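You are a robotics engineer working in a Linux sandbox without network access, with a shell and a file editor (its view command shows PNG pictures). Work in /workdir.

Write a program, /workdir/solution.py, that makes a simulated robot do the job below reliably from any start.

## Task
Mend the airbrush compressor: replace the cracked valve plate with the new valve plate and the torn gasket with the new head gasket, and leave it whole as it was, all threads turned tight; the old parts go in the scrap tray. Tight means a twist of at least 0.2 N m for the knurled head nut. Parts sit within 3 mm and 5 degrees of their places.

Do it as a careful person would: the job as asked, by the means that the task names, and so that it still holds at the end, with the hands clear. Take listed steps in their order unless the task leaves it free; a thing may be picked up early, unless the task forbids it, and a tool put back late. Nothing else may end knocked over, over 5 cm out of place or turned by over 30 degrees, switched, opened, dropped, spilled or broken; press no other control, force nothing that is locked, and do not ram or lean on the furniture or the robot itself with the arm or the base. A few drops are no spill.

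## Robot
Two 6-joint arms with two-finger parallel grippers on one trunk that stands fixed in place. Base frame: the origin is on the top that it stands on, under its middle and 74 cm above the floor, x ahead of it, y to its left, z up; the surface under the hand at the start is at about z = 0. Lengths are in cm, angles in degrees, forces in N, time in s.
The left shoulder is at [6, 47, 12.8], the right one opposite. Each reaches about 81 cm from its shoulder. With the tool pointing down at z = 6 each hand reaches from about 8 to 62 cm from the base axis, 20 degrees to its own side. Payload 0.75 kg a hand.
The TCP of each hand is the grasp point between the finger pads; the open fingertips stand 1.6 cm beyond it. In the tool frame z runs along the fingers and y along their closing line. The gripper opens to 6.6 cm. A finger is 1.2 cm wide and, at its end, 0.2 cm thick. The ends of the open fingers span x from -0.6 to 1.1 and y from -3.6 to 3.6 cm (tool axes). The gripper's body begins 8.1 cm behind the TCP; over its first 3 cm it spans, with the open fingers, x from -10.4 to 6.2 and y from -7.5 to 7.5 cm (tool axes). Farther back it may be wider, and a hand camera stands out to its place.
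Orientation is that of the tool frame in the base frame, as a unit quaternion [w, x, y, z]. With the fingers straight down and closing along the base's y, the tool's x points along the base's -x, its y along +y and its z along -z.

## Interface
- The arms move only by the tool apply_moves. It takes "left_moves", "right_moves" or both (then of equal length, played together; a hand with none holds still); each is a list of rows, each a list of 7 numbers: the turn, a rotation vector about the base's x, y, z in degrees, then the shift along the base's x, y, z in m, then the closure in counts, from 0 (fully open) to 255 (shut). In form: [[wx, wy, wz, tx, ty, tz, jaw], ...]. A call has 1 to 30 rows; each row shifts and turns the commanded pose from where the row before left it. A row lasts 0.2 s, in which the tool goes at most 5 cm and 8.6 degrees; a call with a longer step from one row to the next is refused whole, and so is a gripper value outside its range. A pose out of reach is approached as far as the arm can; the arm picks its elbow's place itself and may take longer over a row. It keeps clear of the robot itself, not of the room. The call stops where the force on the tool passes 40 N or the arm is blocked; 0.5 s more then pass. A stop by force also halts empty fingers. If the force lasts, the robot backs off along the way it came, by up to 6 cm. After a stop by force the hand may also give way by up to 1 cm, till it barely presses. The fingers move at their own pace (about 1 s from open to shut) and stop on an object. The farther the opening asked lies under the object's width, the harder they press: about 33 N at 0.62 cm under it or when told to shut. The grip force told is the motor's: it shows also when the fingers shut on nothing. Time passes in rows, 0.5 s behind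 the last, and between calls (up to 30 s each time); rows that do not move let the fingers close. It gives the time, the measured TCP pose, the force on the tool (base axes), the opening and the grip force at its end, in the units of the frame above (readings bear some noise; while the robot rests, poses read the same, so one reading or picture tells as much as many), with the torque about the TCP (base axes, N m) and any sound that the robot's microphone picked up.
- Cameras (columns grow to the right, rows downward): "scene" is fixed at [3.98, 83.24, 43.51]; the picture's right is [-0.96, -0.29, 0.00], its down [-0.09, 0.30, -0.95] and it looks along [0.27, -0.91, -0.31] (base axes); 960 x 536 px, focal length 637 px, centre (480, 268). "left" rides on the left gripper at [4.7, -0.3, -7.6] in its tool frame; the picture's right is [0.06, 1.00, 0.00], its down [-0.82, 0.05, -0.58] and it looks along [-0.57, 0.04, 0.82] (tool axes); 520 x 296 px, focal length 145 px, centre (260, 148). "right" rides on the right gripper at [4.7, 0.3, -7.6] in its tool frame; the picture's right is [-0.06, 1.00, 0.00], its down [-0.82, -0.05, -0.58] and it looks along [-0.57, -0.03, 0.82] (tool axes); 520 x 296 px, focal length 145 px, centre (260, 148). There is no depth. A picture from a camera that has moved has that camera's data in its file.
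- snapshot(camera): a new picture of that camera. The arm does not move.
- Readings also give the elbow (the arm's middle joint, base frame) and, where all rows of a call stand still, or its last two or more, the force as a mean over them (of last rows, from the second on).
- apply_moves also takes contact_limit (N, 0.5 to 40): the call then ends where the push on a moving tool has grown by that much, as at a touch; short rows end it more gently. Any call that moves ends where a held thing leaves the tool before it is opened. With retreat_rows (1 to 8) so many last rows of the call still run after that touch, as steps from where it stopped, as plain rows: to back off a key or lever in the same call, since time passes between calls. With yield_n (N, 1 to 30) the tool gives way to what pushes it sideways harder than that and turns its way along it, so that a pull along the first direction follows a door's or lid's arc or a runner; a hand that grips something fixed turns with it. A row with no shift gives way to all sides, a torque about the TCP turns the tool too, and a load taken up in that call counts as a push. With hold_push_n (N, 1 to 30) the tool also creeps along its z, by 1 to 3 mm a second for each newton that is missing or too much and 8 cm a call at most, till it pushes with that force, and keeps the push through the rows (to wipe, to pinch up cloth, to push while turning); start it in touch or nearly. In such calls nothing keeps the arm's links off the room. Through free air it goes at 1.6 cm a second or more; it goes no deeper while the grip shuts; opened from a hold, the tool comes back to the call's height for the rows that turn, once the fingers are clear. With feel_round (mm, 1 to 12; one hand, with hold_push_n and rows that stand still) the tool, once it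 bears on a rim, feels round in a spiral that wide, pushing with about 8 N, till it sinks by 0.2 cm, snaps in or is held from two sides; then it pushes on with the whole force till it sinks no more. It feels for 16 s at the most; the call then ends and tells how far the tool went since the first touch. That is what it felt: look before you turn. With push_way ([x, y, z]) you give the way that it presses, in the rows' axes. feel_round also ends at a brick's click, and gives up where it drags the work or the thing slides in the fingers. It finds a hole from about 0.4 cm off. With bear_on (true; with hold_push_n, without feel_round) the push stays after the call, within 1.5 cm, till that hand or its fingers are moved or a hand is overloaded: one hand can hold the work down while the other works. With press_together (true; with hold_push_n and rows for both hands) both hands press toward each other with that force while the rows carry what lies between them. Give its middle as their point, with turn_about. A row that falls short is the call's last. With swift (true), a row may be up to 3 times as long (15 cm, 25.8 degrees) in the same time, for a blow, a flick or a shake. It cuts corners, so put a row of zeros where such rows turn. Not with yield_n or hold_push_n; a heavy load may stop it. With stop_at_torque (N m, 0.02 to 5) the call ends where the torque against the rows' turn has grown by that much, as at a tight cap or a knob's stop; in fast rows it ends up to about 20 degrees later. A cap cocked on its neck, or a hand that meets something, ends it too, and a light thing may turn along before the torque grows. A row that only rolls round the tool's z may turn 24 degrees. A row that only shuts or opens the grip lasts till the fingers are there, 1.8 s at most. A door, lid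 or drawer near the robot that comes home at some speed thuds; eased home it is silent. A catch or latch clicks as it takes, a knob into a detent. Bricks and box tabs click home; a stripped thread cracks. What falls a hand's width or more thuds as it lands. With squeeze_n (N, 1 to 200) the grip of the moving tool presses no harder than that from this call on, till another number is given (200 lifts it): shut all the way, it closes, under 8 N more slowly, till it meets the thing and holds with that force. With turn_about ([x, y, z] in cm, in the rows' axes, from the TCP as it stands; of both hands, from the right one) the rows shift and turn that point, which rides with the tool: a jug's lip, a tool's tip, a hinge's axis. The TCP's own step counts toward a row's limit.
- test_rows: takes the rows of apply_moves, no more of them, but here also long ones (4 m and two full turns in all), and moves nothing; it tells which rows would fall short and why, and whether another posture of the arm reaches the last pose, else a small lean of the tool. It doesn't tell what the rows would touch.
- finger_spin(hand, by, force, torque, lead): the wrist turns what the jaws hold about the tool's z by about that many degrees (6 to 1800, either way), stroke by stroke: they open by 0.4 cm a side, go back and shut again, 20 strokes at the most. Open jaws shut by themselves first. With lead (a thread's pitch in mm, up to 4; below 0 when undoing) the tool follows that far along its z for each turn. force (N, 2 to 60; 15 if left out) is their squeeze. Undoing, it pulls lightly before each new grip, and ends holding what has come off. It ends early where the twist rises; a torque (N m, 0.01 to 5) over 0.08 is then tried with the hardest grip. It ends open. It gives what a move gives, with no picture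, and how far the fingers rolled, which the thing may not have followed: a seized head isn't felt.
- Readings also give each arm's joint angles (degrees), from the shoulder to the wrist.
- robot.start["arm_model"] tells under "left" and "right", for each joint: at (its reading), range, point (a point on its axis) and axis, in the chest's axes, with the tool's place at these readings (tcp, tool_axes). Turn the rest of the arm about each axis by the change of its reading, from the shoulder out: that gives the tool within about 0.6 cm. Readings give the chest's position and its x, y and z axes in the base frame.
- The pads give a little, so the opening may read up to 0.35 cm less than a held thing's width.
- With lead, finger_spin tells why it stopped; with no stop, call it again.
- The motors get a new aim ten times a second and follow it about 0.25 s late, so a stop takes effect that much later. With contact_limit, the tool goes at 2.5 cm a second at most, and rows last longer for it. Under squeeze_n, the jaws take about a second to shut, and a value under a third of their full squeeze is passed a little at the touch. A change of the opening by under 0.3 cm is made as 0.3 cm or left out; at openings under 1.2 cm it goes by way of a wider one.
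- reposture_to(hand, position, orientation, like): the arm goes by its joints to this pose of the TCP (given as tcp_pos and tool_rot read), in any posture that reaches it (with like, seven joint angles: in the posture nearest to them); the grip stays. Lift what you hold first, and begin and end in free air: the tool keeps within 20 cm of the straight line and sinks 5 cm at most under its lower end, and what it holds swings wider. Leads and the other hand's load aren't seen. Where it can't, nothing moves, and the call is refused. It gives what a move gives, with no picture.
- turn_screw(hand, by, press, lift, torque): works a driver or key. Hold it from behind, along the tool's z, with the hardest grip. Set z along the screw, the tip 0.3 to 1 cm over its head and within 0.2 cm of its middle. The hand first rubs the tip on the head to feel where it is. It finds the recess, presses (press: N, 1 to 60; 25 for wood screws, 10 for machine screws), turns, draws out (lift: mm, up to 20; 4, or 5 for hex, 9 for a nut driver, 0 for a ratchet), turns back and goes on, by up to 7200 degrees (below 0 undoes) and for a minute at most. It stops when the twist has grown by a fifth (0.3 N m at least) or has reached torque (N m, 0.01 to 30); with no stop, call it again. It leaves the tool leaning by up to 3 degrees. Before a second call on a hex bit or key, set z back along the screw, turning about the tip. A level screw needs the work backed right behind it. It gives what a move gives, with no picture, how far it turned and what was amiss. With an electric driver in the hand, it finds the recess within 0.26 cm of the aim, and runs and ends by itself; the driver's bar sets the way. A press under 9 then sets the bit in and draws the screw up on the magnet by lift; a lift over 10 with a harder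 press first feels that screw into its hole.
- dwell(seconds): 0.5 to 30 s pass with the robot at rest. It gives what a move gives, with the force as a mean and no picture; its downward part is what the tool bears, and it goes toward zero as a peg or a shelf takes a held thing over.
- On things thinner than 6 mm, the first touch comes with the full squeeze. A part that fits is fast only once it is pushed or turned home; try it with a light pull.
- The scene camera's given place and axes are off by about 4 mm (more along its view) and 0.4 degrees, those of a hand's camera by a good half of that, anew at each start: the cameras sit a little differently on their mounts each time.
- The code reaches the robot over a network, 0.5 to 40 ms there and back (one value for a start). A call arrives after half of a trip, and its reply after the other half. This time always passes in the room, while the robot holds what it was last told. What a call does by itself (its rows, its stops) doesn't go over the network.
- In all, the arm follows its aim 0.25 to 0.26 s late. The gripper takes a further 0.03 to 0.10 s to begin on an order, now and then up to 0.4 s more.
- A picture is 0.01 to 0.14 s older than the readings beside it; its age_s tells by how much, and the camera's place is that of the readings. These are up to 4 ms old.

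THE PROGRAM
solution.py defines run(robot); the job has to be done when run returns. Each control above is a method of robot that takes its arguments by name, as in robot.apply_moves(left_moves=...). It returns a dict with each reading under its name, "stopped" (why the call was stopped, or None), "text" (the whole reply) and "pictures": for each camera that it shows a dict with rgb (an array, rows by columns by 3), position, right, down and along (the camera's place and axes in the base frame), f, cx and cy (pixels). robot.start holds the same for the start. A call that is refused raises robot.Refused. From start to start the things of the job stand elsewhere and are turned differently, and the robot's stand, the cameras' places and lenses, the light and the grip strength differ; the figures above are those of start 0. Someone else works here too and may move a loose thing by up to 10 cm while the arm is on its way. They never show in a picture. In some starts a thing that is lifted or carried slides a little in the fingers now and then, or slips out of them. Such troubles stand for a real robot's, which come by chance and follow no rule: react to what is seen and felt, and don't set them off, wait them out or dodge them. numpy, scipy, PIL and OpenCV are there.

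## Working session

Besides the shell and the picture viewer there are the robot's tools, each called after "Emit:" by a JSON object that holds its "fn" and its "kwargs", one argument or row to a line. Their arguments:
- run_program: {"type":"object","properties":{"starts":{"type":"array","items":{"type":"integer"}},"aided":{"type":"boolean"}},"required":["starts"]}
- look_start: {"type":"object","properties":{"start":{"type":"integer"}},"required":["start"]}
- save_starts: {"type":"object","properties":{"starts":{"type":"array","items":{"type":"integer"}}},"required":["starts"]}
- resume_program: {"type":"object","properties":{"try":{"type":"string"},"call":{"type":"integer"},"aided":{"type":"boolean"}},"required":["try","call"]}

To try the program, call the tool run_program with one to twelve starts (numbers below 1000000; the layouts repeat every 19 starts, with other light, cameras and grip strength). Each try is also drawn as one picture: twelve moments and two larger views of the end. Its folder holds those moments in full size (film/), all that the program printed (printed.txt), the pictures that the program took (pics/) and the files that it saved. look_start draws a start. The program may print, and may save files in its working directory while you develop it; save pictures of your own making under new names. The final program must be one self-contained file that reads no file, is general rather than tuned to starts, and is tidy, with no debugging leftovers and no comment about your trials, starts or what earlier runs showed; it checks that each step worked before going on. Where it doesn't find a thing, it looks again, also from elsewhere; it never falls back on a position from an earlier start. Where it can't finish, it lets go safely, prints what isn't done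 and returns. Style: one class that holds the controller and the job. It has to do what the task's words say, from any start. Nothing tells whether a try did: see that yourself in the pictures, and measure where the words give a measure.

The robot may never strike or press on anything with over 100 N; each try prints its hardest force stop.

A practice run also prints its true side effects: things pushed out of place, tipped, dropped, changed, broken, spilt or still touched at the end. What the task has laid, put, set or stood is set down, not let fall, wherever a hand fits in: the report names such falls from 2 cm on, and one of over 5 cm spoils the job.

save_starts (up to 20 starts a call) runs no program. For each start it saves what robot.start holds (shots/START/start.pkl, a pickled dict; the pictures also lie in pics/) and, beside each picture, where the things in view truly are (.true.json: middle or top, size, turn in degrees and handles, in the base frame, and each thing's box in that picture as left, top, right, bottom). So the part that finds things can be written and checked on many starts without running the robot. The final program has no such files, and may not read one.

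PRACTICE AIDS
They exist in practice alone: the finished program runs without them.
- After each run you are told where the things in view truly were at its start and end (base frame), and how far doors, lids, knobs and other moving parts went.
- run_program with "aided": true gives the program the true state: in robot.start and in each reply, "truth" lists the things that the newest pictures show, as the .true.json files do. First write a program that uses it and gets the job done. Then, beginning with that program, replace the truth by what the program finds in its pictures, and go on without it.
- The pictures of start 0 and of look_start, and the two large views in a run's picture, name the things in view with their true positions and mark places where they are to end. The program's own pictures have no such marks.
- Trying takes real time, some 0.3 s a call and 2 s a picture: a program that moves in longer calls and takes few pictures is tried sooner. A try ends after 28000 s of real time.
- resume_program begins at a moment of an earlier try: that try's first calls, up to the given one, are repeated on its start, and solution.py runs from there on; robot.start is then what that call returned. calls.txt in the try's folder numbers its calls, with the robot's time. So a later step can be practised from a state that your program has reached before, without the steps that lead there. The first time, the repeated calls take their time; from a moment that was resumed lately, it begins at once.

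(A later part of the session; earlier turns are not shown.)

```bash
cd /workdir/w; cat mk.py tail.py drop.py plan_test.py dt.py
```

```text
"""mk.py [run first [last]] | mk.py - 0 last | mk.py final"""
import sys,pickle,base64,zlib
a=sys.argv[1:]; src=open('/workdir/w/core.py').read()
if a[:1]!=['final']:
    first=int(a[1]) if len(a)>1 else 0; last=int(a[2]) if len(a)>2 else 99; call=0; state=''
    if a and a[0]!='-':
        call,mem=pickle.load(open(f'/workdir/runs/{a[0]}/log.pkl','rb'))['marks'][first]; state=base64.b64encode(zlib.compress(pickle.dumps(mem))).decode(); print('resume',a[0],'call',call)
    src+=open('/workdir/w/tail.py').read()+f'\nFIRST,LAST,CALL,STATE={first},{last},{call},"{state}"\n'
open('/workdir/solution.py','w').write(src); compile(src,'s','exec')


# ======================= development harness =======================
import pickle as _pk, copy as _cp, traceback as _tb, base64 as _b64, time as _tm, zlib as _zl
np.set_printoptions(precision=2, suppress=True, linewidth=200)
class _Rob:
    def __init__(s, r, n):
        s.r = r; s.n = n; s.start = r.start; s.Refused = r.Refused; s.truth = r.start.get('truth'); s.log = []; s.known = {}; s.tw = []
    def __getattr__(s, k):
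        def call(**kw):
            r = getattr(s.r, k)(**kw); s.n += 1
            if 'truth' in r: s.truth = r['truth']
            s.log.append((s.n, k, kw, {a: b for a, b in r.items() if a != 'pictures'}))
            if k != 'snapshot' and (r.get('stopped') or 'heard' in r['text'] or 'short' in r['text']):
                _say('REPLY', s.n, r.get('stopped'), [l for l in r['text'].split('\n') if 'heard' in l or 'short' in l])
            return r
        return call
_out = open('trace.txt', 'w')
def _say(*a): _out.write(' '.join(map(str, a)) + '\n'); _out.flush()
_print = print
def print(*a): _say('>>', *a); _print(*a) if str(a[0]).startswith(('Once', 'Giving', 'Not')) else None
_TN = {'cracked plate': 'cracked valve plate', 'first sleeve': 'spacer sleeve', 'second sleeve': 'spacer sleeve', 'first nut': 'knurled head nut', 'second nut': 'knurled head nut'}
class Dev(Mender):
    def mem(s): return _cp.deepcopy({k: v for k, v in s.__dict__.items() if k not in ('robot', 'reading', 'shots', 'marks')} | {'reading': {a: b for a, b in s.reading.items() if a not in ('pictures', 'truth', 'text')}})
    def look(s, hand):
        m = s.mem(); p = super().look(hand); s.shots[s.robot.n] = dict(mem=m, truth=s.robot.truth, hand=hand); p['n'] = s.robot.n; p['truth'] = s.robot.truth
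        return p
    def develop(s, hand, shot):
        s.shots[-s.robot.n] = {k: v for k, v in shot.items() if k != 'rgb'}; return super().develop(hand, shot)
    def fit(s, *a):
        r = super().fit(*a); s.ms.append(round(float(r[0]), 2)); return r
    def err(s, name, truth):
        if not truth or (name != 'compressor' and name not in s.things): return ''
        P = s.where(name); C = s.where('compressor')
        if name == 'compressor':
            t = [t for t in truth if t['name'] == 'airbrush compressor']
            if t: s.ct = flat(*t[0]['centre'][:2], t[0]['yaw']) @ flat(0, 1.48)
            return 'off %s' % twist_of(inv(s.ct) @ C)[[0, 1, 5]] if t else ''
        c = moved(P, (0, 0, PARTS[name].height / 2)); t = [t for t in truth if t['name'] == _TN.get(name, name)]
        if not t: return 'no truth'
        t = min(t, key=lambda t: norm(np.array(t['centre']) - c))
        if getattr(s, 'ct', None) is not None: c = moved(s.ct @ inv(C), c)
        return 'ERR %s true %s yaw %s tilt %s' % (c - t['centre'], t['centre'], t['yaw'], t['tilt'])
    def sight(s, picture, name, span=10):
        s.ms = []; b = s.where(name); ok = super().sight(picture, name, span)
        _say('  sight', picture.get('n'), name, s.things[name][0] if name in s.things else '', bool(ok), max(s.ms, default=0), len(s.ms), 'chg', twist_of(inv(b) @ s.where(name)), s.err(name, picture.get('truth')) if ok else '')
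        return ok
    def search(s, pictures, name, *a):
        s.ms = []; ok = super().search(pictures, name, *a)
        _say('  search', pictures[-1].get('n'), name, bool(ok), max(s.ms, default=0), len(s.ms), twist_of(s.where(name)) if ok else '', s.err(name, pictures[-1].get('truth')) if ok else '')
        return ok
    def lower(s, hand, goal, until, *a, **k):
        n = s.robot.n; h = super().lower(hand, goal, until, *a, **k); d = s.tool(hand)
        _say('  lower', s.robot.n, 'calls', s.robot.n - n, 'until %.2f got %.2f' % (until, h), 'miss', d[:2, 3] - goal[:2, 3], turn_of(d @ inv(goal)), 'F', s.reading[hand + '_wrist_force'])
        return h
    def lift(s, hand, by, *a):
        n = s.robot.n; b = s.tool(hand); ok = super().lift(hand, by, *a)
        _say('  lift', s.robot.n, 'calls', s.robot.n - n, ok, s.tool(hand)[:3, 3] - b[:3, 3], 'F', s.reading[hand + '_wrist_force'])
        return ok
    def travel(s, hand, goal, *a):
        super().travel(hand, goal, *a); d = s.tool(hand)
        _say('  travel', s.robot.n, hand, s.stance(hand, goal), 'miss', d[:3, 3] - goal[:3, 3], turn_of(d @ inv(goal)))
    def shut(s, hand, name, *a):
        try: super().shut(hand, name, *a)
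        finally: _say('  shut', s.robot.n, name, s.reading[hand + '_grip_width'], s.reading[hand + '_finger_force'])
    def twist(s, hand):
        v = super().twist(hand); s.robot.tw.append('%.2f/%.2f' % (v, s.reading[hand + '_grip_width'])); return v
    def stroke(s, hand, name, friction, *a):
        p = s.tool(hand)[:3, 3]
        try: return super().stroke(hand, name, friction, *a)
        finally: _say('  stroke', s.robot.n, 'at', p, 'friction %.2f wound %.0f' % (friction, s.wound[name]), *s.robot.tw); s.robot.tw = []
    def settle(s, hand, goal, *a):
        n = s.robot.n; b = s.tool(hand); super().settle(hand, goal, *a)
        if s.robot.n > n: _say('  settle', s.robot.n, 'calls', s.robot.n - n, b[:2, 3] - goal[:2, 3], s.tool(hand)[:2, 3] - goal[:2, 3], 'dz %.2f' % (s.tool(hand) - b)[2, 3])
    def route(s, name, errand):
        t = _tm.process_time(); r = super().route(name, errand); hand, (hold, a, b), leg = r
        _say(' route', name, errand, hand, leg, 'lean %.0f' % tilt_of(hold @ DOWN), 'to', b[:3, 3], '%.0f' % bearing(b[:, 0]), 'cpu %.1f' % (_tm.process_time() - t)); return r
    def steps(s):
        out = []
        for k, st in list(enumerate(super().steps()))[FIRST:LAST]:
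            def go(*a, k=k, st=st):
                s.marks.setdefault(k, (s.robot.n, s.mem())); _say('STEP', k, st[0], 'call', s.robot.n, 'time', s.reading['time'])
                try: st[1](*a)
                finally: s.dump()
            out.append((st[0], go, *st[2:]))
        return out
    def dump(s): _pk.dump(dict(marks=s.marks, shots=s.shots, log=s.robot.log), open('log.pkl', 'wb'))
def run(robot):
    rob = _Rob(robot, CALL)
    if STATE:
        m = Dev.__new__(Dev); m.__dict__.update(_pk.loads(_zl.decompress(_b64.b64decode(STATE)))); m.robot = rob
    else: m = Dev(rob)
    m.shots = {}; m.marks = {}
    try: m.mend()
    except Exception: _say(_tb.format_exc()); _print(_tb.format_exc()[-700:])
    _say('END', rob.n, m.reading['time'], m.state); m.dump(); _print('END', rob.n, m.reading['time'], 'last step', max(m.marks))

# ---- experiment: let parts go at a random time after lifting and note how they land
class Skip(Exception): pass
class Slipper(_Rob):
    due = None
    def apply_moves(s, **kw):
        call = _Rob.__getattr__(s, 'apply_moves'); m = s.m
        key = [k for k in kw if k.endswith('_moves')][0]; hand = key[:-6]; held = m.borne_by(hand); rows = kw[key]
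        if s.due is not None and held:
            k = max(0, int((s.due - m.reading['time']) / .2))
            if k < len(rows):
                s.due = None; jaw = int(255 * max(0, 1 - (PARTS[held[0]].width + .8) / OPEN))
                rows = (rows + [[0] * 7] * 3)[:k + 3]; rows = rows[:k] + [[*r[:6], jaw] for r in rows[k:]]
                r = call(**{key: rows[:30]}); m.reading = r; m.dropped = (held[0], m.where(held[0]), hand)
                r = dict(call(**{key: [[0] * 6 + [255]]})); r['stopped'] = 'the held thing left the tool'
                if m.__class__.grips(type('X', (), dict(reading=r))(), hand, held[0]): r[hand + '_grip_width'] = 0.; _say('REGRIPPED')
                return r
        return call(**kw)
class Drop(Dev):
    def pick(s, hand, name, hold):
        s.arm = (name, s.things[name][0] == 'compressor', s.phase) not in s.done; s.key = (name, s.things[name][0] == 'compressor', s.phase)
        s.arm &= not any(k[0] == name and k[2] == s.phase for k in s.done); s.arm &= s.rng.random() < SHARE
        super().pick(hand, name, hold)
    def shut(s, hand, name, *a):
        super().shut(hand, name, *a)
        if getattr(s, 'arm', 0):
            s.arm = False; s.done.add(s.key); s.robot.due = s.reading['time'] + s.rng.uniform(*((3, 12) if s.key[1] else (2, 9)))
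    def let_go(s, *a):
        s.robot.due = None; super().let_go(*a)
    def truth_of(s, name):
        others = [moved(s.where(n), (0, 0, PARTS[n].height / 2)) for n in s.things if n != name and _TN.get(n, n) == _TN.get(name, name)] + s.old
        return [t for t in s.robot.truth if t['name'] == _TN.get(name, name) and not any(norm(np.subtract(t['centre'], c)) < 1.1 for c in others)]
    def retrieve(s, name):
        if getattr(s, 'dropped', None):
            name, at, hand = s.dropped; s.dropped = None; s.robot.dwell(seconds=3); C = s.where('compressor')
            s.robot.snapshot(camera='scene'); T = s.truth_of(name)
            if not T:
                for p in s.views(hand, at, 26, (0, 90, -90)):
                    T = s.truth_of(name)
                    if T: break
            t = T[0] if T else None; n0 = s.robot.n
            if t:
                c = moved(inv(C), t['centre']); seat = s.destination(name, 'fit')
                home = norm(np.array(t['centre']) - moved(seat, (0, 0, PARTS[name].height / 2))) < .8 and t['tilt'] < 5
                plain = t['tilt'] < 3 and t['centre'][2] < PARTS[name].height / 2 + .2
                if COLLECT and not home and 0 < t['centre'][0] < 50:
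                    place = flat(*t['centre'][:2])
                    for p in s.views(s.nearest(place)[0], place, max(16, t['centre'][2] + 7), (0, 70, -70)): pass
                line = ('DROP', n0, s.robot.n, name, '|', 'home' if home else 'plain' if plain else 'ODD', 'from', moved(inv(C), at[:3, 3]), 'to', c, 'tilt', t['tilt'], 'yaw', t['yaw'], t['centre'])
            else: line = ('DROP', n0, s.robot.n, name, '|', 'UNSEEN from', moved(inv(C), at[:3, 3]))
            _say(*line); s.dump()
            if COLLECT and not (t and (home or plain)):
                if t: s.old.append(np.array(t['centre']))
                raise Skip(name)
        super().retrieve(name)
def run(robot):
    rob = Slipper(robot, 0); m = rob.m = Drop(rob); m.shots = {}; m.marks = {}; m.old = []; m.done = set()
    m.rng = np.random.default_rng(SEED + int(abs(sum(robot.start['left_joint angles']) * 1000)))
    gone = []
    try:
        for k, st in enumerate(m.steps()):
            m.phase = k > 8; name = st[2] if len(st) > 2 else None
            if name in gone: continue
            if COLLECT and name in NUTS and k > 8: st = (st[0], m.carry, name, 'fit')
            try: ok = m.persist(*st[1:])
            except Skip: ok = None
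            if not ok:
                _say('GONE', name, ok); _print('GONE', name, ok) if ok is False else 0
                if not COLLECT or name is None or m.borne_by('left') + m.borne_by('right'): break
                gone.append(name); m.things.pop(name, None); m.lost.clear()
                if name in ('valve plate', 'head gasket', 'cylinder head', 'head cover') and k > 8 or name in COVERS:
                    for n in PARTS:
                        if PARTS[n].seat > PARTS[name].seat and n not in SCRAP and n not in NUTS: PARTS[n] = PARTS[n]._replace(seat=PARTS[n].seat - PARTS[name].height)
    except Exception: _say(_tb.format_exc()); _print(_tb.format_exc()[-500:])
    m.dump(); _print('END', rob.n, 'last step', k, 'gone', gone)
from off import *
import json,random
def things(s):
    T={}
    for c in ('scene','left','right'):
        for x in json.load(open(f'/workdir/shots/{s}/pics/000_{c}.true.json'))['things']:
            if 'size' in x and 'centre' in x: T[x['name']]=x
    T.setdefault('scrap tray',dict(centre=[33,-25,1.3],yaw=-100,size=[15,19,2.5])); return T
class P(Mender):
    def take_turn(s,h): pass
    def jit(s): return flat(*s.rng.normal(0,.25,2),s.rng.normal(0,1.2),s.rng.normal(0,.15))
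    def pick(s,hand,name,hold): s.things[name]=(hand,inv(hold)); s.o.append('%s%s%d'%(name.split()[0][:3]+name.split()[1][:1],':'+hand[0],round(tilt_of(hold@DOWN))))
    def set_down(s,hand,name,place,t=False): s.things[name]=('table',place@s.jit()); s.o[-1]+='(%.0f,%.0f)'%tuple(place[:2,3])
    def put_in_tray(s,hand,name,place): s.note(name,'scrap tray',place)
    def put_on_studs(s,hand,name,place): s.note(name,'compressor',place)
def sim(k,seed=0,move=False):
    T=things(k); m=P(Fake(k)); m.rng=np.random.default_rng(seed); m.o=[]
    c=T['head cover']; m.state[24:]=*(np.array(c['centre'][:2])+m.rng.normal(0,.3,2)),c['yaw']; m.located=True
    for n in SPARES: m.things[n]=('table',flat(*T[n]['centre'][:2],c['yaw']+wrap(T[n]['yaw']-c['yaw'],180),1.6))
    t=T['scrap tray']; m.things['scrap tray']=('table',flat(*t['centre'][:2],t['yaw']+90))
    m.free[:]=True
    for n in ('spares board','scrap tray'):
        t=T[n]; w=moved(inv(flat(*t['centre'][:2],t['yaw'])),GRID)[...,:2]; m.free&=(abs(w)>np.array(t['size'][:2])/2+.5).any(-1)
    m.free&=GRID[...,0]<46; m.free&=norm(GRID[...,:2],axis=-1)>7
    for st in m.steps()[1:]:
        name=st[2]; errand=st[3] if len(st)>3 else 'park' if st[1]==m.unscrew else 'scrap' if st[1]==m.scrap else 'fit'
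        if move and m.things[name][0]=='table':
            for _ in range(50):
                p=pose((*m.rng.normal(0,5,2),0))@m.where(name)@flat(0,0,m.rng.normal(0,15)); x,y=np.array(PARTS[name][:2])/2
                if m.intrusion(moved(p,lattice((-x,0,x),(-y,0,y),(0,))),m.obstacles((name,)),1.5)<0 and norm((p-m.where(name))[:2,3])<10: m.things[name]=('table',p); break
        try: m.carry(name,errand)
        except Exception as e: m.o.append('FAIL %s at %s'%(e,twist_of(m.where(name)))); break
    return m
if __name__=='__main__':
  for k in range(19):
    t=time.time(); m=sim(k); print(k,' '.join(m.o),'%.0fs'%(time.time()-t))
from dr import *
from multiprocessing import Pool
def one(c):
    t=time.time(); mp=[at(c['run'],n) for n in c['ns']]; m=mp[-1][0]; P=[p for _,p in mp]; name=c['name']
    S=sorted([s for p in P[:1] for s in m.suspects(p,name)],key=lambda s:-s[0]); t1=time.time()-t
    cam=m.camera(P[0])[:3,3]
    def off(g):
        a=m.middle(name,g)-cam; b=c['c']-cam; return norm(np.cross(a/norm(a),b))
    rank=[k for k,s in enumerate(S) if off(s[1])<2.5 and abs(s[1][2,3]-c['c'][2])<6]
    line='%s %d %s tilt %d z %.1f | n %d rank %s'%(c['run'][4:],c['ns'][0],name,c['tilt'],c['c'][2],len(S),rank[:1])
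    if not rank: return line+' NOT SUSPECTED'
    mt,pl=m.attitude(P,name,S[rank[0]][1]); e=m.middle(name,pl)-c['c']; tt=min(c['tilt'],180-c['tilt'])
    line+=' score %.2f match %.2f err %s tilt %.0f'%(S[rank[0]][0],mt,e.round(1),tilt_of(pl))
    if tt>60: line+=' axis %.0f vs yaw %.0f'%(wrap(bearing(pl[:,2]),180),c['yaw'])
    wrong=[s for k,s in enumerate(S) if k not in rank and off(s[1])>4][:1]
    if wrong: line+=' | false %.2f %.2f'%(wrong[0][0],m.attitude(P,name,wrong[0][1])[0])
    return line+' %.0f/%.0fs'%(t1,time.time()-t)+(' BAD' if norm(e)>1.1 or abs(tilt_of(pl)-tt)>(25 if m.is_round(name) else 6) else '')
if __name__=='__main__':
    C=cases(); C=[c for c in C if c['kind']=='ODD' or sys.argv[1]=='all']; C.sort(key=lambda c:c['name'].split()[1])
    for l in Pool(2).imap(one,C): print(l)
```

```bash
cd /workdir/w; ls ../runs | tail -30; cat calls.py; grep -n "STEP" ../runs/024_start32/trace.txt | head; sed -n '/STEP 1 /,/STEP 3 /p' ../runs/024_start32/trace.txt | cut -c1-220 | head -60
```

```text
021_start3
021_start5
021_start6
021_start8
022_start0
022_start12
022_start14
022_start16
022_start17
022_start3
022_start5
022_start9
023_start10
023_start11
023_start12
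023_start13
023_start16
023_start17
023_start26
023_start3
024_start20
024_start21
024_start23
024_start24
024_start27
024_start28
024_start30
024_start32
024_start34
024_start37
import sys,pickle,numpy as np
np.set_printoptions(precision=2,suppress=True,linewidth=220)
L=pickle.load(open(f'/workdir/runs/{sys.argv[1]}/log.pkl','rb'))['log']; a,b=int(sys.argv[2]),int(sys.argv[3])
for n,k,kw,r in L:
    if a<=n<=b and k!='snapshot':
        h='left' if 'left_moves' in kw or kw.get('hand')=='left' else 'right'; rows=np.array(kw.get(h+'_moves',[[0]*7]))
        s=rows.sum(0)
        print(n,h[0],len(rows),'turn',s[:3],'shift',s[3:6]*100,int(rows[-1,6]),'| t %.1f'%r['time'],'p',r[h+'_tcp_pos'],'F',r[h+'_wrist_force'],'T',r[h+'_ft_torque'],'w',r[h+'_grip_width'],'j6',r[h+'_joint angles'][6],(r['stopped'] or '')[:70], r['text'] if len(sys.argv)>4 else '')
1:STEP 0 look round call 0 time 0.0
34:STEP 1 take the first nut off call 38 time 57.6
64:STEP 1 take the first nut off call 116 time 194.6
78:STEP 1 take the first nut off call 151 time 253.4
106:STEP 1 take the first nut off call 228 time 392.6
136:STEP 2 take the second nut off call 317 time 535.9
169:STEP 2 take the second nut off call 400 time 682.2
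170:STEP 3 take the first sleeve off call 400 time 682.2
187:STEP 4 take the second sleeve off call 427 time 715.0
206:STEP 4 take the second sleeve off call 462 time 756.0
STEP 1 take the first nut off call 38 time 57.6
  travel 39 right [  38.72   -1.08   22.54    6.51   -4.64 -160.  ] miss [ 0.16 -0.22  0.83] [ 4.72 -3.5   0.13]
  sight 40 compressor  True 0.59 1 chg [ 0.24 -0.28  0.    0.    0.   -0.4 ] off [-0.21 -0.16  1.19]
  lower 46 calls 6 until 1.90 got 1.15 miss [0.15 0.03] [ 2.61 -1.35  0.13] F [8.6, 10.0, 5.1]
  sight 47 compressor  True 0.58 4 chg [-0.03  0.03  0.    0.    0.    0.01] off [-0.24 -0.13  1.2 ]
  lower 52 calls 5 until 0.00 got -0.57 miss [0.04 0.09] [ 0.22 -0.17  0.18] F [7.0, 11.1, 3.8]
  settle 57 calls 5 [0.04 0.09] [ 0.02 -0.09] dz 0.56
  shut 58 first nut 2.48 32.8
  shut 63 first nut 2.38 12.1
  shut 67 first nut 2.38 12.4
  shut 71 first nut 2.38 12.2
  shut 75 first nut 2.38 16.3
  shut 79 first nut 2.38 16.0
  shut 83 first nut 2.38 16.4
  shut 87 first nut 2.38 16.3
REPLY 88 stopped in row 8 (right hand): the held thing left the tool; the commanded pose is now the measured one []
REPLY 90 None ['right hand out of reach, approached as far as the arm can: row 9 (row 9: joint 6 at its end (1 is at the shoulder); short by 0.1 cm and 22.0 degrees)']
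REPLY 92 None ['right hand out of reach, approached as far as the arm can: row 1 (row 1: joint 6 at its end (1 is at the shoulder); short by 2.2 cm and 2.0 degrees)']
  lift 96 calls 6 True [ 0.36 -0.11  2.47] F [8.7, 14.9, 5.1]
 route first nut park right park lean 16 to [ 22.5 -16.    0. ] 62 cpu 0.0
  travel 99 right [38.32 -1.5  22.75 13.04 -9.27  0.  ] miss [ 0.35 -0.44 -0.13] [-1.32  0.26 -0.1 ]
  sight 100 compressor  False 0.12 4 chg [0. 0. 0. 0. 0. 0.] 
  search 100 compressor True 0.64 4 [  37.27   -2.82    0.     -0.     -0.   -106.66] off [-0.16 -0.2   0.34]
  lower 105 calls 5 until 2.20 got 2.83 miss [-0.06 -0.15] [-0.2   0.03  0.15] F [-7.2, -12.1, -6.3]
  sight 106 compressor  True 0.63 1 chg [-0.01  0.    0.    0.    0.   -0.03] off [-0.18 -0.2   0.31]
  lower 111 calls 5 until 0.00 got 0.03 miss [ 0.11 -0.11] [-0.04  0.27 -0.08] F [7.7, 12.3, 5.0]
  shut 112 first nut 2.34 32.9
  lift 115 calls 3 False [0.01 0.01 0.03] F [-1.0, -0.2, -11.7]
  lower 115 calls 0 until 0.00 got 0.06 miss [-0.16 -0.09] [-1.72  1.56  0.11] F [-1.0, -0.2, -11.7]
>> Once more: the first nut does not come off.
STEP 1 take the first nut off call 116 time 194.6
  travel 117 right [ 30.   -44.18  28.     0.     0.     0.  ] miss [ 0.27 -0.09  0.52] [-0.54  0.4   0.05]
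  travel 120 left [  38.11    0.25   23.14   -8.24   -5.66 -160.  ] miss [0.1  0.33 0.64] [-4.55 -3.22  0.49]
  sight 121 compressor  True 0.65 1 chg [ 0.02  0.13  0.    0.    0.   -0.13] off [-0.15 -0.06  0.19]
  lower 126 calls 5 until 1.90 got 1.92 miss [ 0.01 -0.06] [-2.39 -1.8  -0.34] F [-4.3, 6.2, -0.9]
  sight 127 compressor  True 0.6 1 chg [ 0.02  0.06  0.    0.    0.   -0.05] off [-0.14 -0.    0.14]
  lower 132 calls 5 until 0.00 got -0.43 miss [ 0.06 -0.1 ] [-0.15  0.18 -0.2 ] F [4.7, -7.3, 3.3]
  settle 139 calls 7 [ 0.06 -0.1 ] [ 0.04 -0.1 ] dz -0.23
  shut 140 first nut 2.38 33.9
  shut 145 first nut 2.44 12.7
REPLY 146 stopped in row 8 (left hand): the held thing left the tool; the commanded pose is now the measured one []
REPLY 148 None ['left hand out of reach, approached as far as the arm can: row 7 (row 7: joint 6 at its end (1 is at the shoulder); short by 0.1 cm and 5.0 degrees)']
  shut 150 first nut 0.0 0.0
>> Once more: the fingers did not shut on the first nut.
STEP 1 take the first nut off call 151 time 253.4
  travel 153 left [  38.29    0.16   23.14   -8.64   -5.96 -160.  ] miss [-0.04  0.24  1.33] [-3.46 -1.99  1.2 ]
  sight 154 compressor  True 0.65 2 chg [-0.41  1.41  0.    0.    0.   -6.78] off [-0.16 -0.1   0.36]
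  lower 162 calls 8 until 1.90 got 1.33 miss [ 0.01 -0.06] [-2.09 -1.6   0.42] F [5.5, -5.9, 4.6]
  sight 163 compressor  True 0.63 1 chg [-0.01  0.    0.    0.    0.    0.08] off [-0.17 -0.1   0.44]
  lower 168 calls 5 until 0.00 got -0.40 miss [-0.01 -0.14] [-0.04  0.08 -0.26] F [3.4, -5.4, 2.6]
  settle 170 calls 2 [-0.01 -0.14] [-0.01  0.07] dz 0.55
  shut 171 first nut 2.38 33.1
  shut 176 first nut 2.38 12.3
  shut 180 first nut 2.38 15.5
  shut 184 first nut 2.38 15.6
  shut 188 first nut 2.38 12.2
  shut 192 first nut 2.38 12.3
  shut 196 first nut 2.38 12.6
  shut 200 first nut 2.38 15.9
  lift 208 calls 5 True [-0.17 -0.03  2.44] F [-3.2, 2.7, -3.9]
```

```bash
cd /workdir/w; cat dr.py off.py rp.py v6.py; cat bench.py | head -50
```

```text
"""drop cases: list of (run,name,[picture numbers],truth)"""
from rp import *
import re,glob
TN={'cracked plate':'cracked valve plate','first sleeve':'spacer sleeve','second sleeve':'spacer sleeve','first nut':'knurled head nut','second nut':'knurled head nut'}
def cases(pat='024_*'):
    out=[]
    for d in sorted(glob.glob('/workdir/runs/'+pat)):
        run=d.split('/')[-1]; prev=''
        for l in open(d+'/trace.txt'):
            r=re.match(r'DROP (\d+) (\d+) (\w+ \w+) \| (\w+) from .* tilt (\d+) yaw (\S+) (\[.*\])',l)
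            if r and int(r[2])>int(r[1]):
                ns=[n for n in load(run)['shots'] if int(r[1])<n<=int(r[2])]; c=np.array(eval(r[7]))
                if c[2]<21 and not (r[3] in SLEEVES and c[2]>16) and prev!='REGRIPPED': out.append(dict(run=run,name=r[3],ns=sorted(ns),kind=r[4],tilt=int(r[5]),yaw=float(r[6]),c=c))
            if l.startswith(('REGR','DROP')): prev=l.strip()
    return out
if __name__=='__main__':
    ims=[]
    C=[c for c in cases() if c['kind']=='ODD' and (c['name'] in NUTS+SLEEVES)==(sys.argv[1]=='r')]
    for k,c in enumerate(C):
        m,p=at(c['run'],c['ns'][0]); q=moved(inv(m.camera(p)),c['c']); u=m.project(p,q); h=(3.5 if sys.argv[1]=='r' else 8)*p['focal']/q[2]
        im=cv2.warpAffine(p['rgb'].astype('u1'),np.array([[100/h,0,100-u[0]*100/h],[0,100/h,100-u[1]*100/h]]),(200,200),flags=cv2.INTER_CUBIC)
        cv2.putText(im,'%d %s %d z%.1f'%(k,c['name'][-6:],c['tilt'],c['c'][2]),(2,12),0,.45,(255,255,0),1); ims.append(im)
    while len(ims)%6: ims.append(ims[0]*0)
    Image.fromarray(np.vstack([np.hstack(ims[i:i+6]) for i in range(0,len(ims),6)])).save('/workdir/m%s.png'%sys.argv[1])
import sys,pickle,json,time,importlib.util,numpy as np,cv2
from PIL import Image
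np.set_printoptions(precision=2,suppress=True,linewidth=220)
sys.path.insert(0,'/workdir'); sys.path.insert(0,'/workdir/dev')
import core
from core import *
from ut import sheet
class Fake:
    def __init__(s,start): s.start=pickle.load(open(f'/workdir/shots/{start%19}/start.pkl','rb'))
def overlay(m,pic,names,scale=2,crop=None):
    im=cv2.resize(pic['rgb'].astype('u1'),None,fx=scale,fy=scale,interpolation=cv2.INTER_CUBIC)
    for name in names:
        if name!='compressor' and name not in m.things: continue
        P=m.where(name); model=m.compressor_shapes() if name=='compressor' else [(c,s,l+P[2,3]) for c,s,l in m.part_shapes(name)]
        pts,px,n,i,o=m.edges(pic,model,inv(m.camera(pic))@P,m.scenery(pic,name))
        if not len(px): continue
        f,w=m.trace(pic,px,n,i,o,1.5); w=w/(1+(((px-f)*n).sum(1)/.45)**2)
        for u,k in zip(px,w): cv2.circle(im,tuple(((u+.5)*scale-.5).round().astype(int).tolist()),1,(255,0,255) if k>.3 else (255,255,0),-1)
    if crop: im=im[int(crop[1]*scale):int(crop[3]*scale),int(crop[0]*scale):int(crop[2]*scale)]
    return im
class Spy(Mender):
    def fit(s,*a):
        r=super().fit(*a); s.matches.append(round(r[0],2)); return r
    matches=[]
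"""replay helper: load(run) -> log; at(run,n) -> (mender, picture)"""
from off import *
import copy
_c={}
def load(run):
    if run not in _c: _c[run]=pickle.load(open(f'/workdir/runs/{run}/log.pkl','rb'))
    return _c[run]
def at(run,n,cls=Spy):
    L=load(run); s=L['shots'][n]; m=cls.__new__(cls); m.__dict__.update(copy.deepcopy(s['mem'])); m.matches=[]
    import glob
    ks=sorted(k for k in L['shots'] if k>0); fs=sorted((f for f in glob.glob(f'/workdir/runs/{run}/pics/*.png') if 'scene' not in f),key=lambda f:int(f.split('/')[-1].split('_')[0]))
    f=[fs[len(fs)-len(ks)+ks.index(n)]]; assert s['hand'] in f[0],f
    shot=dict(L['shots'][-n]); shot['rgb']=np.array(Image.open(f[0]).convert('RGB'))
    p=m.develop(s['hand'],shot); p['truth']=s['truth']; return m,p
from rp import *
run=sys.argv[1]; ims=[]
for n in map(int,sys.argv[3:]):
    m,p=at(run,n); name=sys.argv[2]
    if name not in m.things: name='compressor'
    m.sight(p,'compressor'); m.sight(p,name); print(n,m.matches)
    ims.append(overlay(m,p,['compressor',name],2,(110,0,410,296)))
    ims.append(cv2.cvtColor(cv2.resize((p['likeness'][...,SHADES.index(PARTS[name].colour)]*255).astype('u1'),None,fx=2,fy=2)[:,220:820],cv2.COLOR_GRAY2RGB))
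Image.fromarray(np.vstack([np.hstack(ims[i:i+2]) for i in range(0,len(ims),2)])).save('/workdir/m.png')
"""moved-thing benchmark on logged pictures"""
from rp import *
import re,glob,collections
from multiprocessing import Pool
def cases(runs):
    out=[]
    for run in runs:
        for l in open(f'/workdir/runs/{run}/trace.txt'):
            r=re.match(r'  sight (\d+) (\w+ \w+) (table|left|right|compressor) True ([\d.]+) \d+ chg .* ERR \[(.*?)\]',l)
            if r and np.abs(np.array(r[5].split(),float)).max()<.7: out.append((run,int(r[1]),r[2],r[3]))
    return out
class B(Spy):
    def hunt(s,name): raise KeyError
def one(c):
    run,n,name,bearer=c; rng=np.random.default_rng(n); m,p=at(run,n,B); m.lost=[]
    if m.things[name][0]!=bearer: return None
    ok=m.sight(p,name); ref=m.where(name); mt=max(m.matches)
    if not ok: return c,'unseen',mt,0
    if bearer=='table':
        a=rng.uniform(0,7); d=rng.choice([rng.uniform(1,4),rng.uniform(3,10)]); m.note(name,'table',pose((d*np.cos(a),d*np.sin(a),0))@ref@flat(0,0,rng.normal(0,12)*(not m.is_round(name))))
        try: m.confirm(p,name)
        except LookupError:
            if m.lost: return c,'none',mt,d
    else:
        d=rng.uniform(-1,1)*(.5 if m.is_round(name) else 2); T=m.tool(p['hand']); m.note(name,bearer,pose(T[:3,0]*d)@ref@pose(turn=(0,rng.normal(0,3)*(not m.is_round(name)),0)))
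        if not m.sight(p,name): return c,'none',mt,d
    e=twist_of(inv(ref)@m.where(name))
    return c,'good' if norm(e[:2])<(.5 if bearer=='table' else .15) and (m.is_round(name) or abs(wrap(e[5],180))<4) else 'WRONG',mt,d,e,max(m.matches)
if __name__=='__main__':
    C=cases(['020_start%d'%k for k in (0,9,15,14,7,1,4)]); kind=sys.argv[1]; C=[c for c in C if (c[3]=='table' if kind=='table' else c[3] in HANDS)][::int(sys.argv[2])]
    t=time.time(); R=[r for r in Pool(2).map(one,C) if r]; S=collections.defaultdict(list)
    for r in R: S[r[0][2].replace('first ','').replace('second ','')].append(r)
    for k,v in S.items(): print(k,dict(collections.Counter(r[1] for r in v)),'match pct',np.percentile([r[2] for r in v],[0,10,50]))
    for r in [r for r in R if r[1]!='good'][:int(sys.argv[3]) if len(sys.argv)>3 else 0]: print(r[0],r[1],'%.2f d %.1f'%r[2:4],*r[4:])
    print(len(R),time.time()-t)
```

```bash
cd /workdir/w; python3 calls.py 024_start32 39 96 | cut -c1-210
```

```text
39 r 10 turn [ 14.1   -1.63 -57.89] shift [ 3.39  7.04 -2.52] 93 | t 63.0 p [38.84, -2.04, 23.98] F [1.1, 2.7, 3.6] T [-0.1, 0.01, 0.07] w 4.19 j6 158.9  
41 r 2 turn [-0.61  0.46  0.2 ] shift [-0.07  0.08 -1.  ] 93 | t 64.0 p [38.72, -1.9, 22.94] F [2.3, 3.3, 4.2] T [-0.08, 0.06, 0.13] w 4.19 j6 159.1  
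42 r 2 turn [-1.21  0.98  0.23] shift [ 0.01 -0.02 -1.  ] 93 | t 64.9 p [38.63, -1.95, 21.83] F [3.1, 4.2, 3.7] T [-0.09, 0.03, -0.08] w 4.19 j6 159.1  
43 r 2 turn [-0.61  0.45  0.21] shift [ 0.28 -0.13 -0.49] 93 | t 65.8 p [38.41, -1.97, 21.12] F [-9.4, -11.6, -7.0] T [0.04, -0.11, -0.13] w 4.19 j6 158.8  
44 r 2 turn [0. 0. 0.] shift [ 0.23  0.04 -0.17] 93 | t 66.8 p [38.67, -1.86, 20.94] F [-10.3, -11.5, -5.5] T [-0.02, -0.05, -0.12] w 4.19 j6 158.6  
45 r 2 turn [0. 0. 0.] shift [ 0.05 -0.04 -0.15] 93 | t 67.7 p [38.92, -1.85, 20.95] F [2.9, 3.7, 3.9] T [-0.11, 0.04, -0.11] w 4.19 j6 158.4  
46 r 2 turn [0. 0. 0.] shift [-0.42  0.17 -0.15] 93 | t 68.6 p [38.89, -1.89, 20.0] F [8.6, 10.0, 5.1] T [-0.09, 0.02, 0.03] w 4.19 j6 158.4  
48 r 2 turn [-1.26  0.53 -0.04] shift [-0.11 -0.02 -0.49] 93 | t 69.8 p [38.68, -2.09, 19.89] F [-3.7, -5.0, -2.6] T [0.1, -0.03, 0.07] w 4.19 j6 158.5  
49 r 2 turn [-0.7   0.68  0.02] shift [ 0.    0.14 -0.44] 93 | t 70.7 p [38.65, -2.05, 19.77] F [-8.6, -10.8, -5.6] T [0.03, -0.1, 0.02] w 4.19 j6 158.5  
50 r 2 turn [-0.35  0.24  0.  ] shift [ 0.05  0.09 -0.39] 93 | t 71.6 p [38.71, -1.91, 19.32] F [-8.0, -12.3, -5.9] T [0.02, -0.08, 0.09] w 4.19 j6 158.5  
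51 r 2 turn [0. 0. 0.] shift [ 0.01 -0.01 -0.18] 93 | t 72.5 p [38.81, -1.78, 19.25] F [3.8, 3.7, 3.7] T [-0.13, 0.04, 0.03] w 4.19 j6 158.5  
52 r 2 turn [0. 0. 0.] shift [-0.06 -0.1  -0.15] 93 | t 73.5 p [38.77, -1.83, 18.35] F [7.0, 11.1, 3.8] T [-0.1, -0.02, 0.03] w 4.19 j6 158.5  
53 r 2 turn [0. 0. 0.] shift [-0.03 -0.06  0.4 ] 93 | t 74.4 p [38.65, -1.95, 18.35] F [0.3, 0.6, -2.5] T [0.05, -0.07, 0.03] w 4.19 j6 158.5  
54 r 2 turn [0. 0. 0.] shift [ 0.39 -0.22  0.4 ] 93 | t 75.3 p [38.6, -2.01, 19.44] F [-7.9, -10.5, -5.7] T [0.05, -0.08, -0.1] w 4.19 j6 158.5  
55 r 2 turn [0. 0. 0.] shift [ 0.09  0.06 -0.37] 93 | t 76.2 p [38.75, -1.81, 19.47] F [2.2, 3.5, 3.0] T [-0.1, 0.03, -0.1] w 4.19 j6 158.5  
56 r 2 turn [0. 0. 0.] shift [-0.02 -0.08 -0.39] 93 | t 77.2 p [38.84, -1.88, 18.16] F [8.6, 11.8, 3.7] T [-0.1, 0.03, -0.12] w 4.19 j6 158.4  
57 r 2 turn [0. 0. 0.] shift [-0.42  0.23  0.53] 93 | t 78.1 p [38.74, -2.01, 18.91] F [-5.7, -7.8, -4.4] T [0.07, -0.06, 0.07] w 4.19 j6 158.4  
58 r 1 turn [0. 0. 0.] shift [0. 0. 0.] 255 | t 79.2 p [38.64, -1.98, 18.89] F [-2.6, -4.6, 0.1] T [0.12, 0.15, 0.05] w 2.48 j6 158.4  
59 r 30 turn [-12.91 -21.84 176.49] shift [ 0.   -0.01  0.05] 255 | t 85.8 p [38.68, -1.91, 18.95] F [-6.2, -9.5, -3.7] T [0.27, 0.28, -0.09] w 2.31 j6 -19.1  
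60 r 23 turn [ -9.89 -16.75 135.3 ] shift [-0.01  0.    0.04] 255 | t 90.9 p [38.68, -1.91, 18.91] F [9.2, 12.0, 7.4] T [-0.02, 0.14, -0.05] w 2.34 j6 -155.7  
61 r 1 turn [0. 0. 0.] shift [0. 0. 0.] 116 | t 92.2 p [38.66, -1.93, 18.91] F [-2.3, -2.3, -2.3] T [0.04, -0.06, -0.01] w 3.63 j6 -155.8  
62 r 14 turn [  22.82   38.6  -311.79] shift [0. 0. 0.] 116 | t 95.6 p [38.63, -1.93, 18.88] F [-0.8, -2.1, -2.1] T [-0.02, -0.03, 0.07] w 3.63 j6 157.9  
63 r 1 turn [0. 0. 0.] shift [0. 0. 0.] 255 | t 96.9 p [38.63, -2.0, 19.0] F [-8.9, -13.1, -4.2] T [0.11, -0.01, 0.04] w 2.38 j6 158.5  
64 r 14 turn [-22.85 -38.62 311.79] shift [-0.01 -0.01  0.09] 255 | t 100.2 p [38.61, -1.92, 19.09] F [5.6, 8.1, 2.9] T [-0.02, 0.15, -0.07] w 2.38 j6 -155.5  
65 r 1 turn [0. 0. 0.] shift [0. 0. 0.] 116 | t 102.0 p [38.59, -1.96, 19.1] F [-3.8, -4.1, -2.0] T [0.08, -0.09, -0.01] w 3.56 j6 -155.8  
66 r 14 turn [  22.86   38.6  -311.79] shift [0. 0. 0.] 116 | t 105.3 p [38.61, -1.89, 19.08] F [0.0, -2.7, -1.3] T [0.07, -0.04, 0.05] w 3.56 j6 158.1  
67 r 1 turn [0. 0. 0.] shift [0. 0. 0.] 255 | t 106.8 p [38.65, -1.95, 19.09] F [-3.3, -6.0, 0.3] T [0.13, 0.09, 0.06] w 2.38 j6 158.6  
68 r 14 turn [-22.86 -38.61 311.79] shift [-0.01 -0.01  0.09] 255 | t 110.2 p [38.64, -1.91, 19.14] F [1.3, 0.8, 0.4] T [0.14, 0.02, -0.07] w 2.38 j6 -155.4  
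69 r 1 turn [0. 0. 0.] shift [0. 0. 0.] 116 | t 111.1 p [38.64, -1.92, 19.14] F [4.0, 5.7, 0.9] T [-0.01, 0.02, -0.07] w 3.56 j6 -156.0  
70 r 14 turn [  22.85   38.58 -311.79] shift [0. 0. 0.] 116 | t 114.4 p [38.63, -1.91, 19.46] F [-1.6, -1.8, -1.5] T [0.04, -0.03, 0.12] w 3.56 j6 158.0  
71 r 1 turn [0. 0. 0.] shift [0. 0. 0.] 255 | t 115.9 p [38.67, -1.86, 19.37] F [-1.9, -2.5, -0.4] T [0.1, -0.03, 0.06] w 2.38 j6 158.6  
72 r 14 turn [-22.86 -38.58 311.79] shift [-0.01 -0.01  0.09] 255 | t 119.3 p [38.72, -1.89, 19.41] F [-7.9, -9.7, -4.1] T [0.01, -0.15, -0.14] w 2.38 j6 -155.4  
73 r 1 turn [0. 0. 0.] shift [0. 0. 0.] 116 | t 121.0 p [38.69, -1.93, 19.42] F [-4.1, -5.2, -3.0] T [0.07, -0.05, 0.02] w 3.56 j6 -155.7  
74 r 14 turn [  22.84   38.58 -311.79] shift [0. 0. 0.] 116 | t 124.4 p [38.58, -1.95, 19.61] F [-5.7, -8.7, -4.4] T [0.05, -0.08, 0.04] w 3.56 j6 158.0  
75 r 1 turn [0. 0. 0.] shift [0. 0. 0.] 255 | t 125.7 p [38.64, -1.89, 19.67] F [-2.2, -4.1, 0.5] T [0.06, 0.01, 0.06] w 2.38 j6 158.6  
76 r 14 turn [-22.83 -38.58 311.79] shift [-0.01 -0.01  0.09] 255 | t 129.1 p [38.63, -1.92, 19.81] F [-5.0, -7.4, -6.9] T [0.1, -0.07, -0.15] w 2.38 j6 -155.7  
77 r 1 turn [0. 0. 0.] shift [0. 0. 0.] 116 | t 130.5 p [38.59, -1.97, 19.81] F [-4.9, -6.6, -3.5] T [0.1, -0.05, 0.0] w 3.56 j6 -155.8  
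78 r 14 turn [  22.84   38.57 -311.79] shift [0. 0. 0.] 116 | t 133.8 p [38.66, -1.93, 19.43] F [7.6, 9.3, 4.1] T [-0.05, 0.14, 0.09] w 3.56 j6 158.1  
79 r 1 turn [0. 0. 0.] shift [0. 0. 0.] 255 | t 135.3 p [38.65, -1.88, 19.5] F [-6.1, -10.2, -3.3] T [0.18, -0.03, 0.08] w 2.38 j6 158.6  
80 r 14 turn [-22.84 -38.57 311.79] shift [-0.01 -0.01  0.09] 255 | t 138.7 p [38.67, -1.89, 19.53] F [-6.2, -9.3, -9.9] T [0.05, -0.08, -0.12] w 2.38 j6 -155.6  
81 r 1 turn [0. 0. 0.] shift [0. 0. 0.] 116 | t 140.5 p [38.63, -1.95, 19.52] F [-5.0, -5.9, -3.2] T [0.11, -0.05, 0.03] w 3.56 j6 -155.6  
82 r 14 turn [  22.84   38.57 -311.79] shift [0. 0. 0.] 116 | t 143.9 p [38.57, -1.93, 19.5] F [2.9, 3.3, 1.9] T [-0.07, 0.08, 0.13] w 3.56 j6 158.3  
83 r 1 turn [0. 0. 0.] shift [0. 0. 0.] 255 | t 145.5 p [38.69, -1.85, 19.45] F [7.1, 9.5, 5.7] T [-0.06, 0.14, 0.07] w 2.38 j6 158.6  
84 r 14 turn [-22.86 -38.59 311.79] shift [-0.01 -0.01  0.09] 255 | t 148.8 p [38.64, -1.93, 20.05] F [4.1, 5.6, 2.1] T [-0.1, 0.05, -0.09] w 2.34 j6 -155.4  
85 r 1 turn [0. 0. 0.] shift [0. 0. 0.] 116 | t 150.1 p [38.58, -2.01, 20.04] F [-7.0, -9.9, -4.7] T [0.08, -0.06, -0.02] w 3.56 j6 -155.7  
86 r 14 turn [  22.87   38.58 -311.79] shift [0. 0. 0.] 116 | t 153.4 p [38.54, -2.01, 19.65] F [-5.3, -7.0, -4.4] T [0.04, -0.08, 0.08] w 3.56 j6 158.1  
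87 r 1 turn [0. 0. 0.] shift [0. 0. 0.] 255 | t 154.8 p [38.63, -2.01, 19.63] F [3.3, 3.9, 1.8] T [-0.08, 0.14, 0.02] w 2.38 j6 158.6  
88 r 14 turn [-22.86 -38.6  311.79] shift [-0.01 -0.01  0.09] 255 | t 157.2 p [37.27, -1.95, 19.55] F [1.4, 0.6, 0.0] T [0.06, -0.03, 0.07] w 0.0 j6 -5.4 stopped in row 8 (right hand): the held thing left the t
89 r 1 turn [0. 0. 0.] shift [0. 0. 0.] 116 | t 158.6 p [37.26, -2.0, 19.55] F [-6.6, -8.7, -4.7] T [0.07, -0.06, 0.06] w 3.6 j6 -5.3  
90 r 14 turn [  12.88   30.38 -313.27] shift [0. 0. 0.] 116 | t 161.0 p [34.79, 0.14, 19.98] F [0.9, 15.3, 7.6] T [-0.11, -0.09, 0.29] w 3.46 j6 174.6  
91 r 2 turn [0. 0. 0.] shift [0.  0.  0.7] 116 | t 161.9 p [34.93, -0.51, 20.47] F [-13.7, -10.6, -5.4] T [0.09, -0.04, 0.1] w 3.5 j6 175.1  
92 r 2 turn [ 2.22 -1.06  0.52] shift [-2.25  1.83  0.7 ] 116 | t 162.6 p [34.93, -0.51, 20.46] F [-3.4, 4.8, 4.5] T [-0.14, 0.07, -0.04] w 3.5 j6 175.3  
93 r 2 turn [ 2.21 -1.07  0.52] shift [-0.11  0.45  0.7 ] 116 | t 163.6 p [35.0, 0.05, 20.48] F [0.8, 11.4, 3.2] T [-0.15, 0.1, -0.08] w 3.5 j6 175.3  
94 r 2 turn [-0.02 -0.07  0.51] shift [-0.15  0.06  0.7 ] 116 | t 164.5 p [36.59, -1.04, 21.02] F [-2.8, -3.3, -4.6] T [0.09, 0.0, -0.09] w 3.6 j6 175.1  
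95 r 2 turn [ 1.46 -0.45  1.62] shift [-1.28  0.81  0.7 ] 116 | t 165.4 p [35.55, -0.14, 21.37] F [2.6, 4.3, -1.1] T [-0.02, -0.03, -0.1] w 3.6 j6 174.9  
96 r 2 turn [ 1.07 -0.36  0.66] shift [-0.54  0.19  0.7 ] 116 | t 166.3 p [35.14, 0.02, 22.42] F [8.7, 14.9, 5.1] T [-0.11, 0.03, -0.09] w 3.6 j6 174.8  
```

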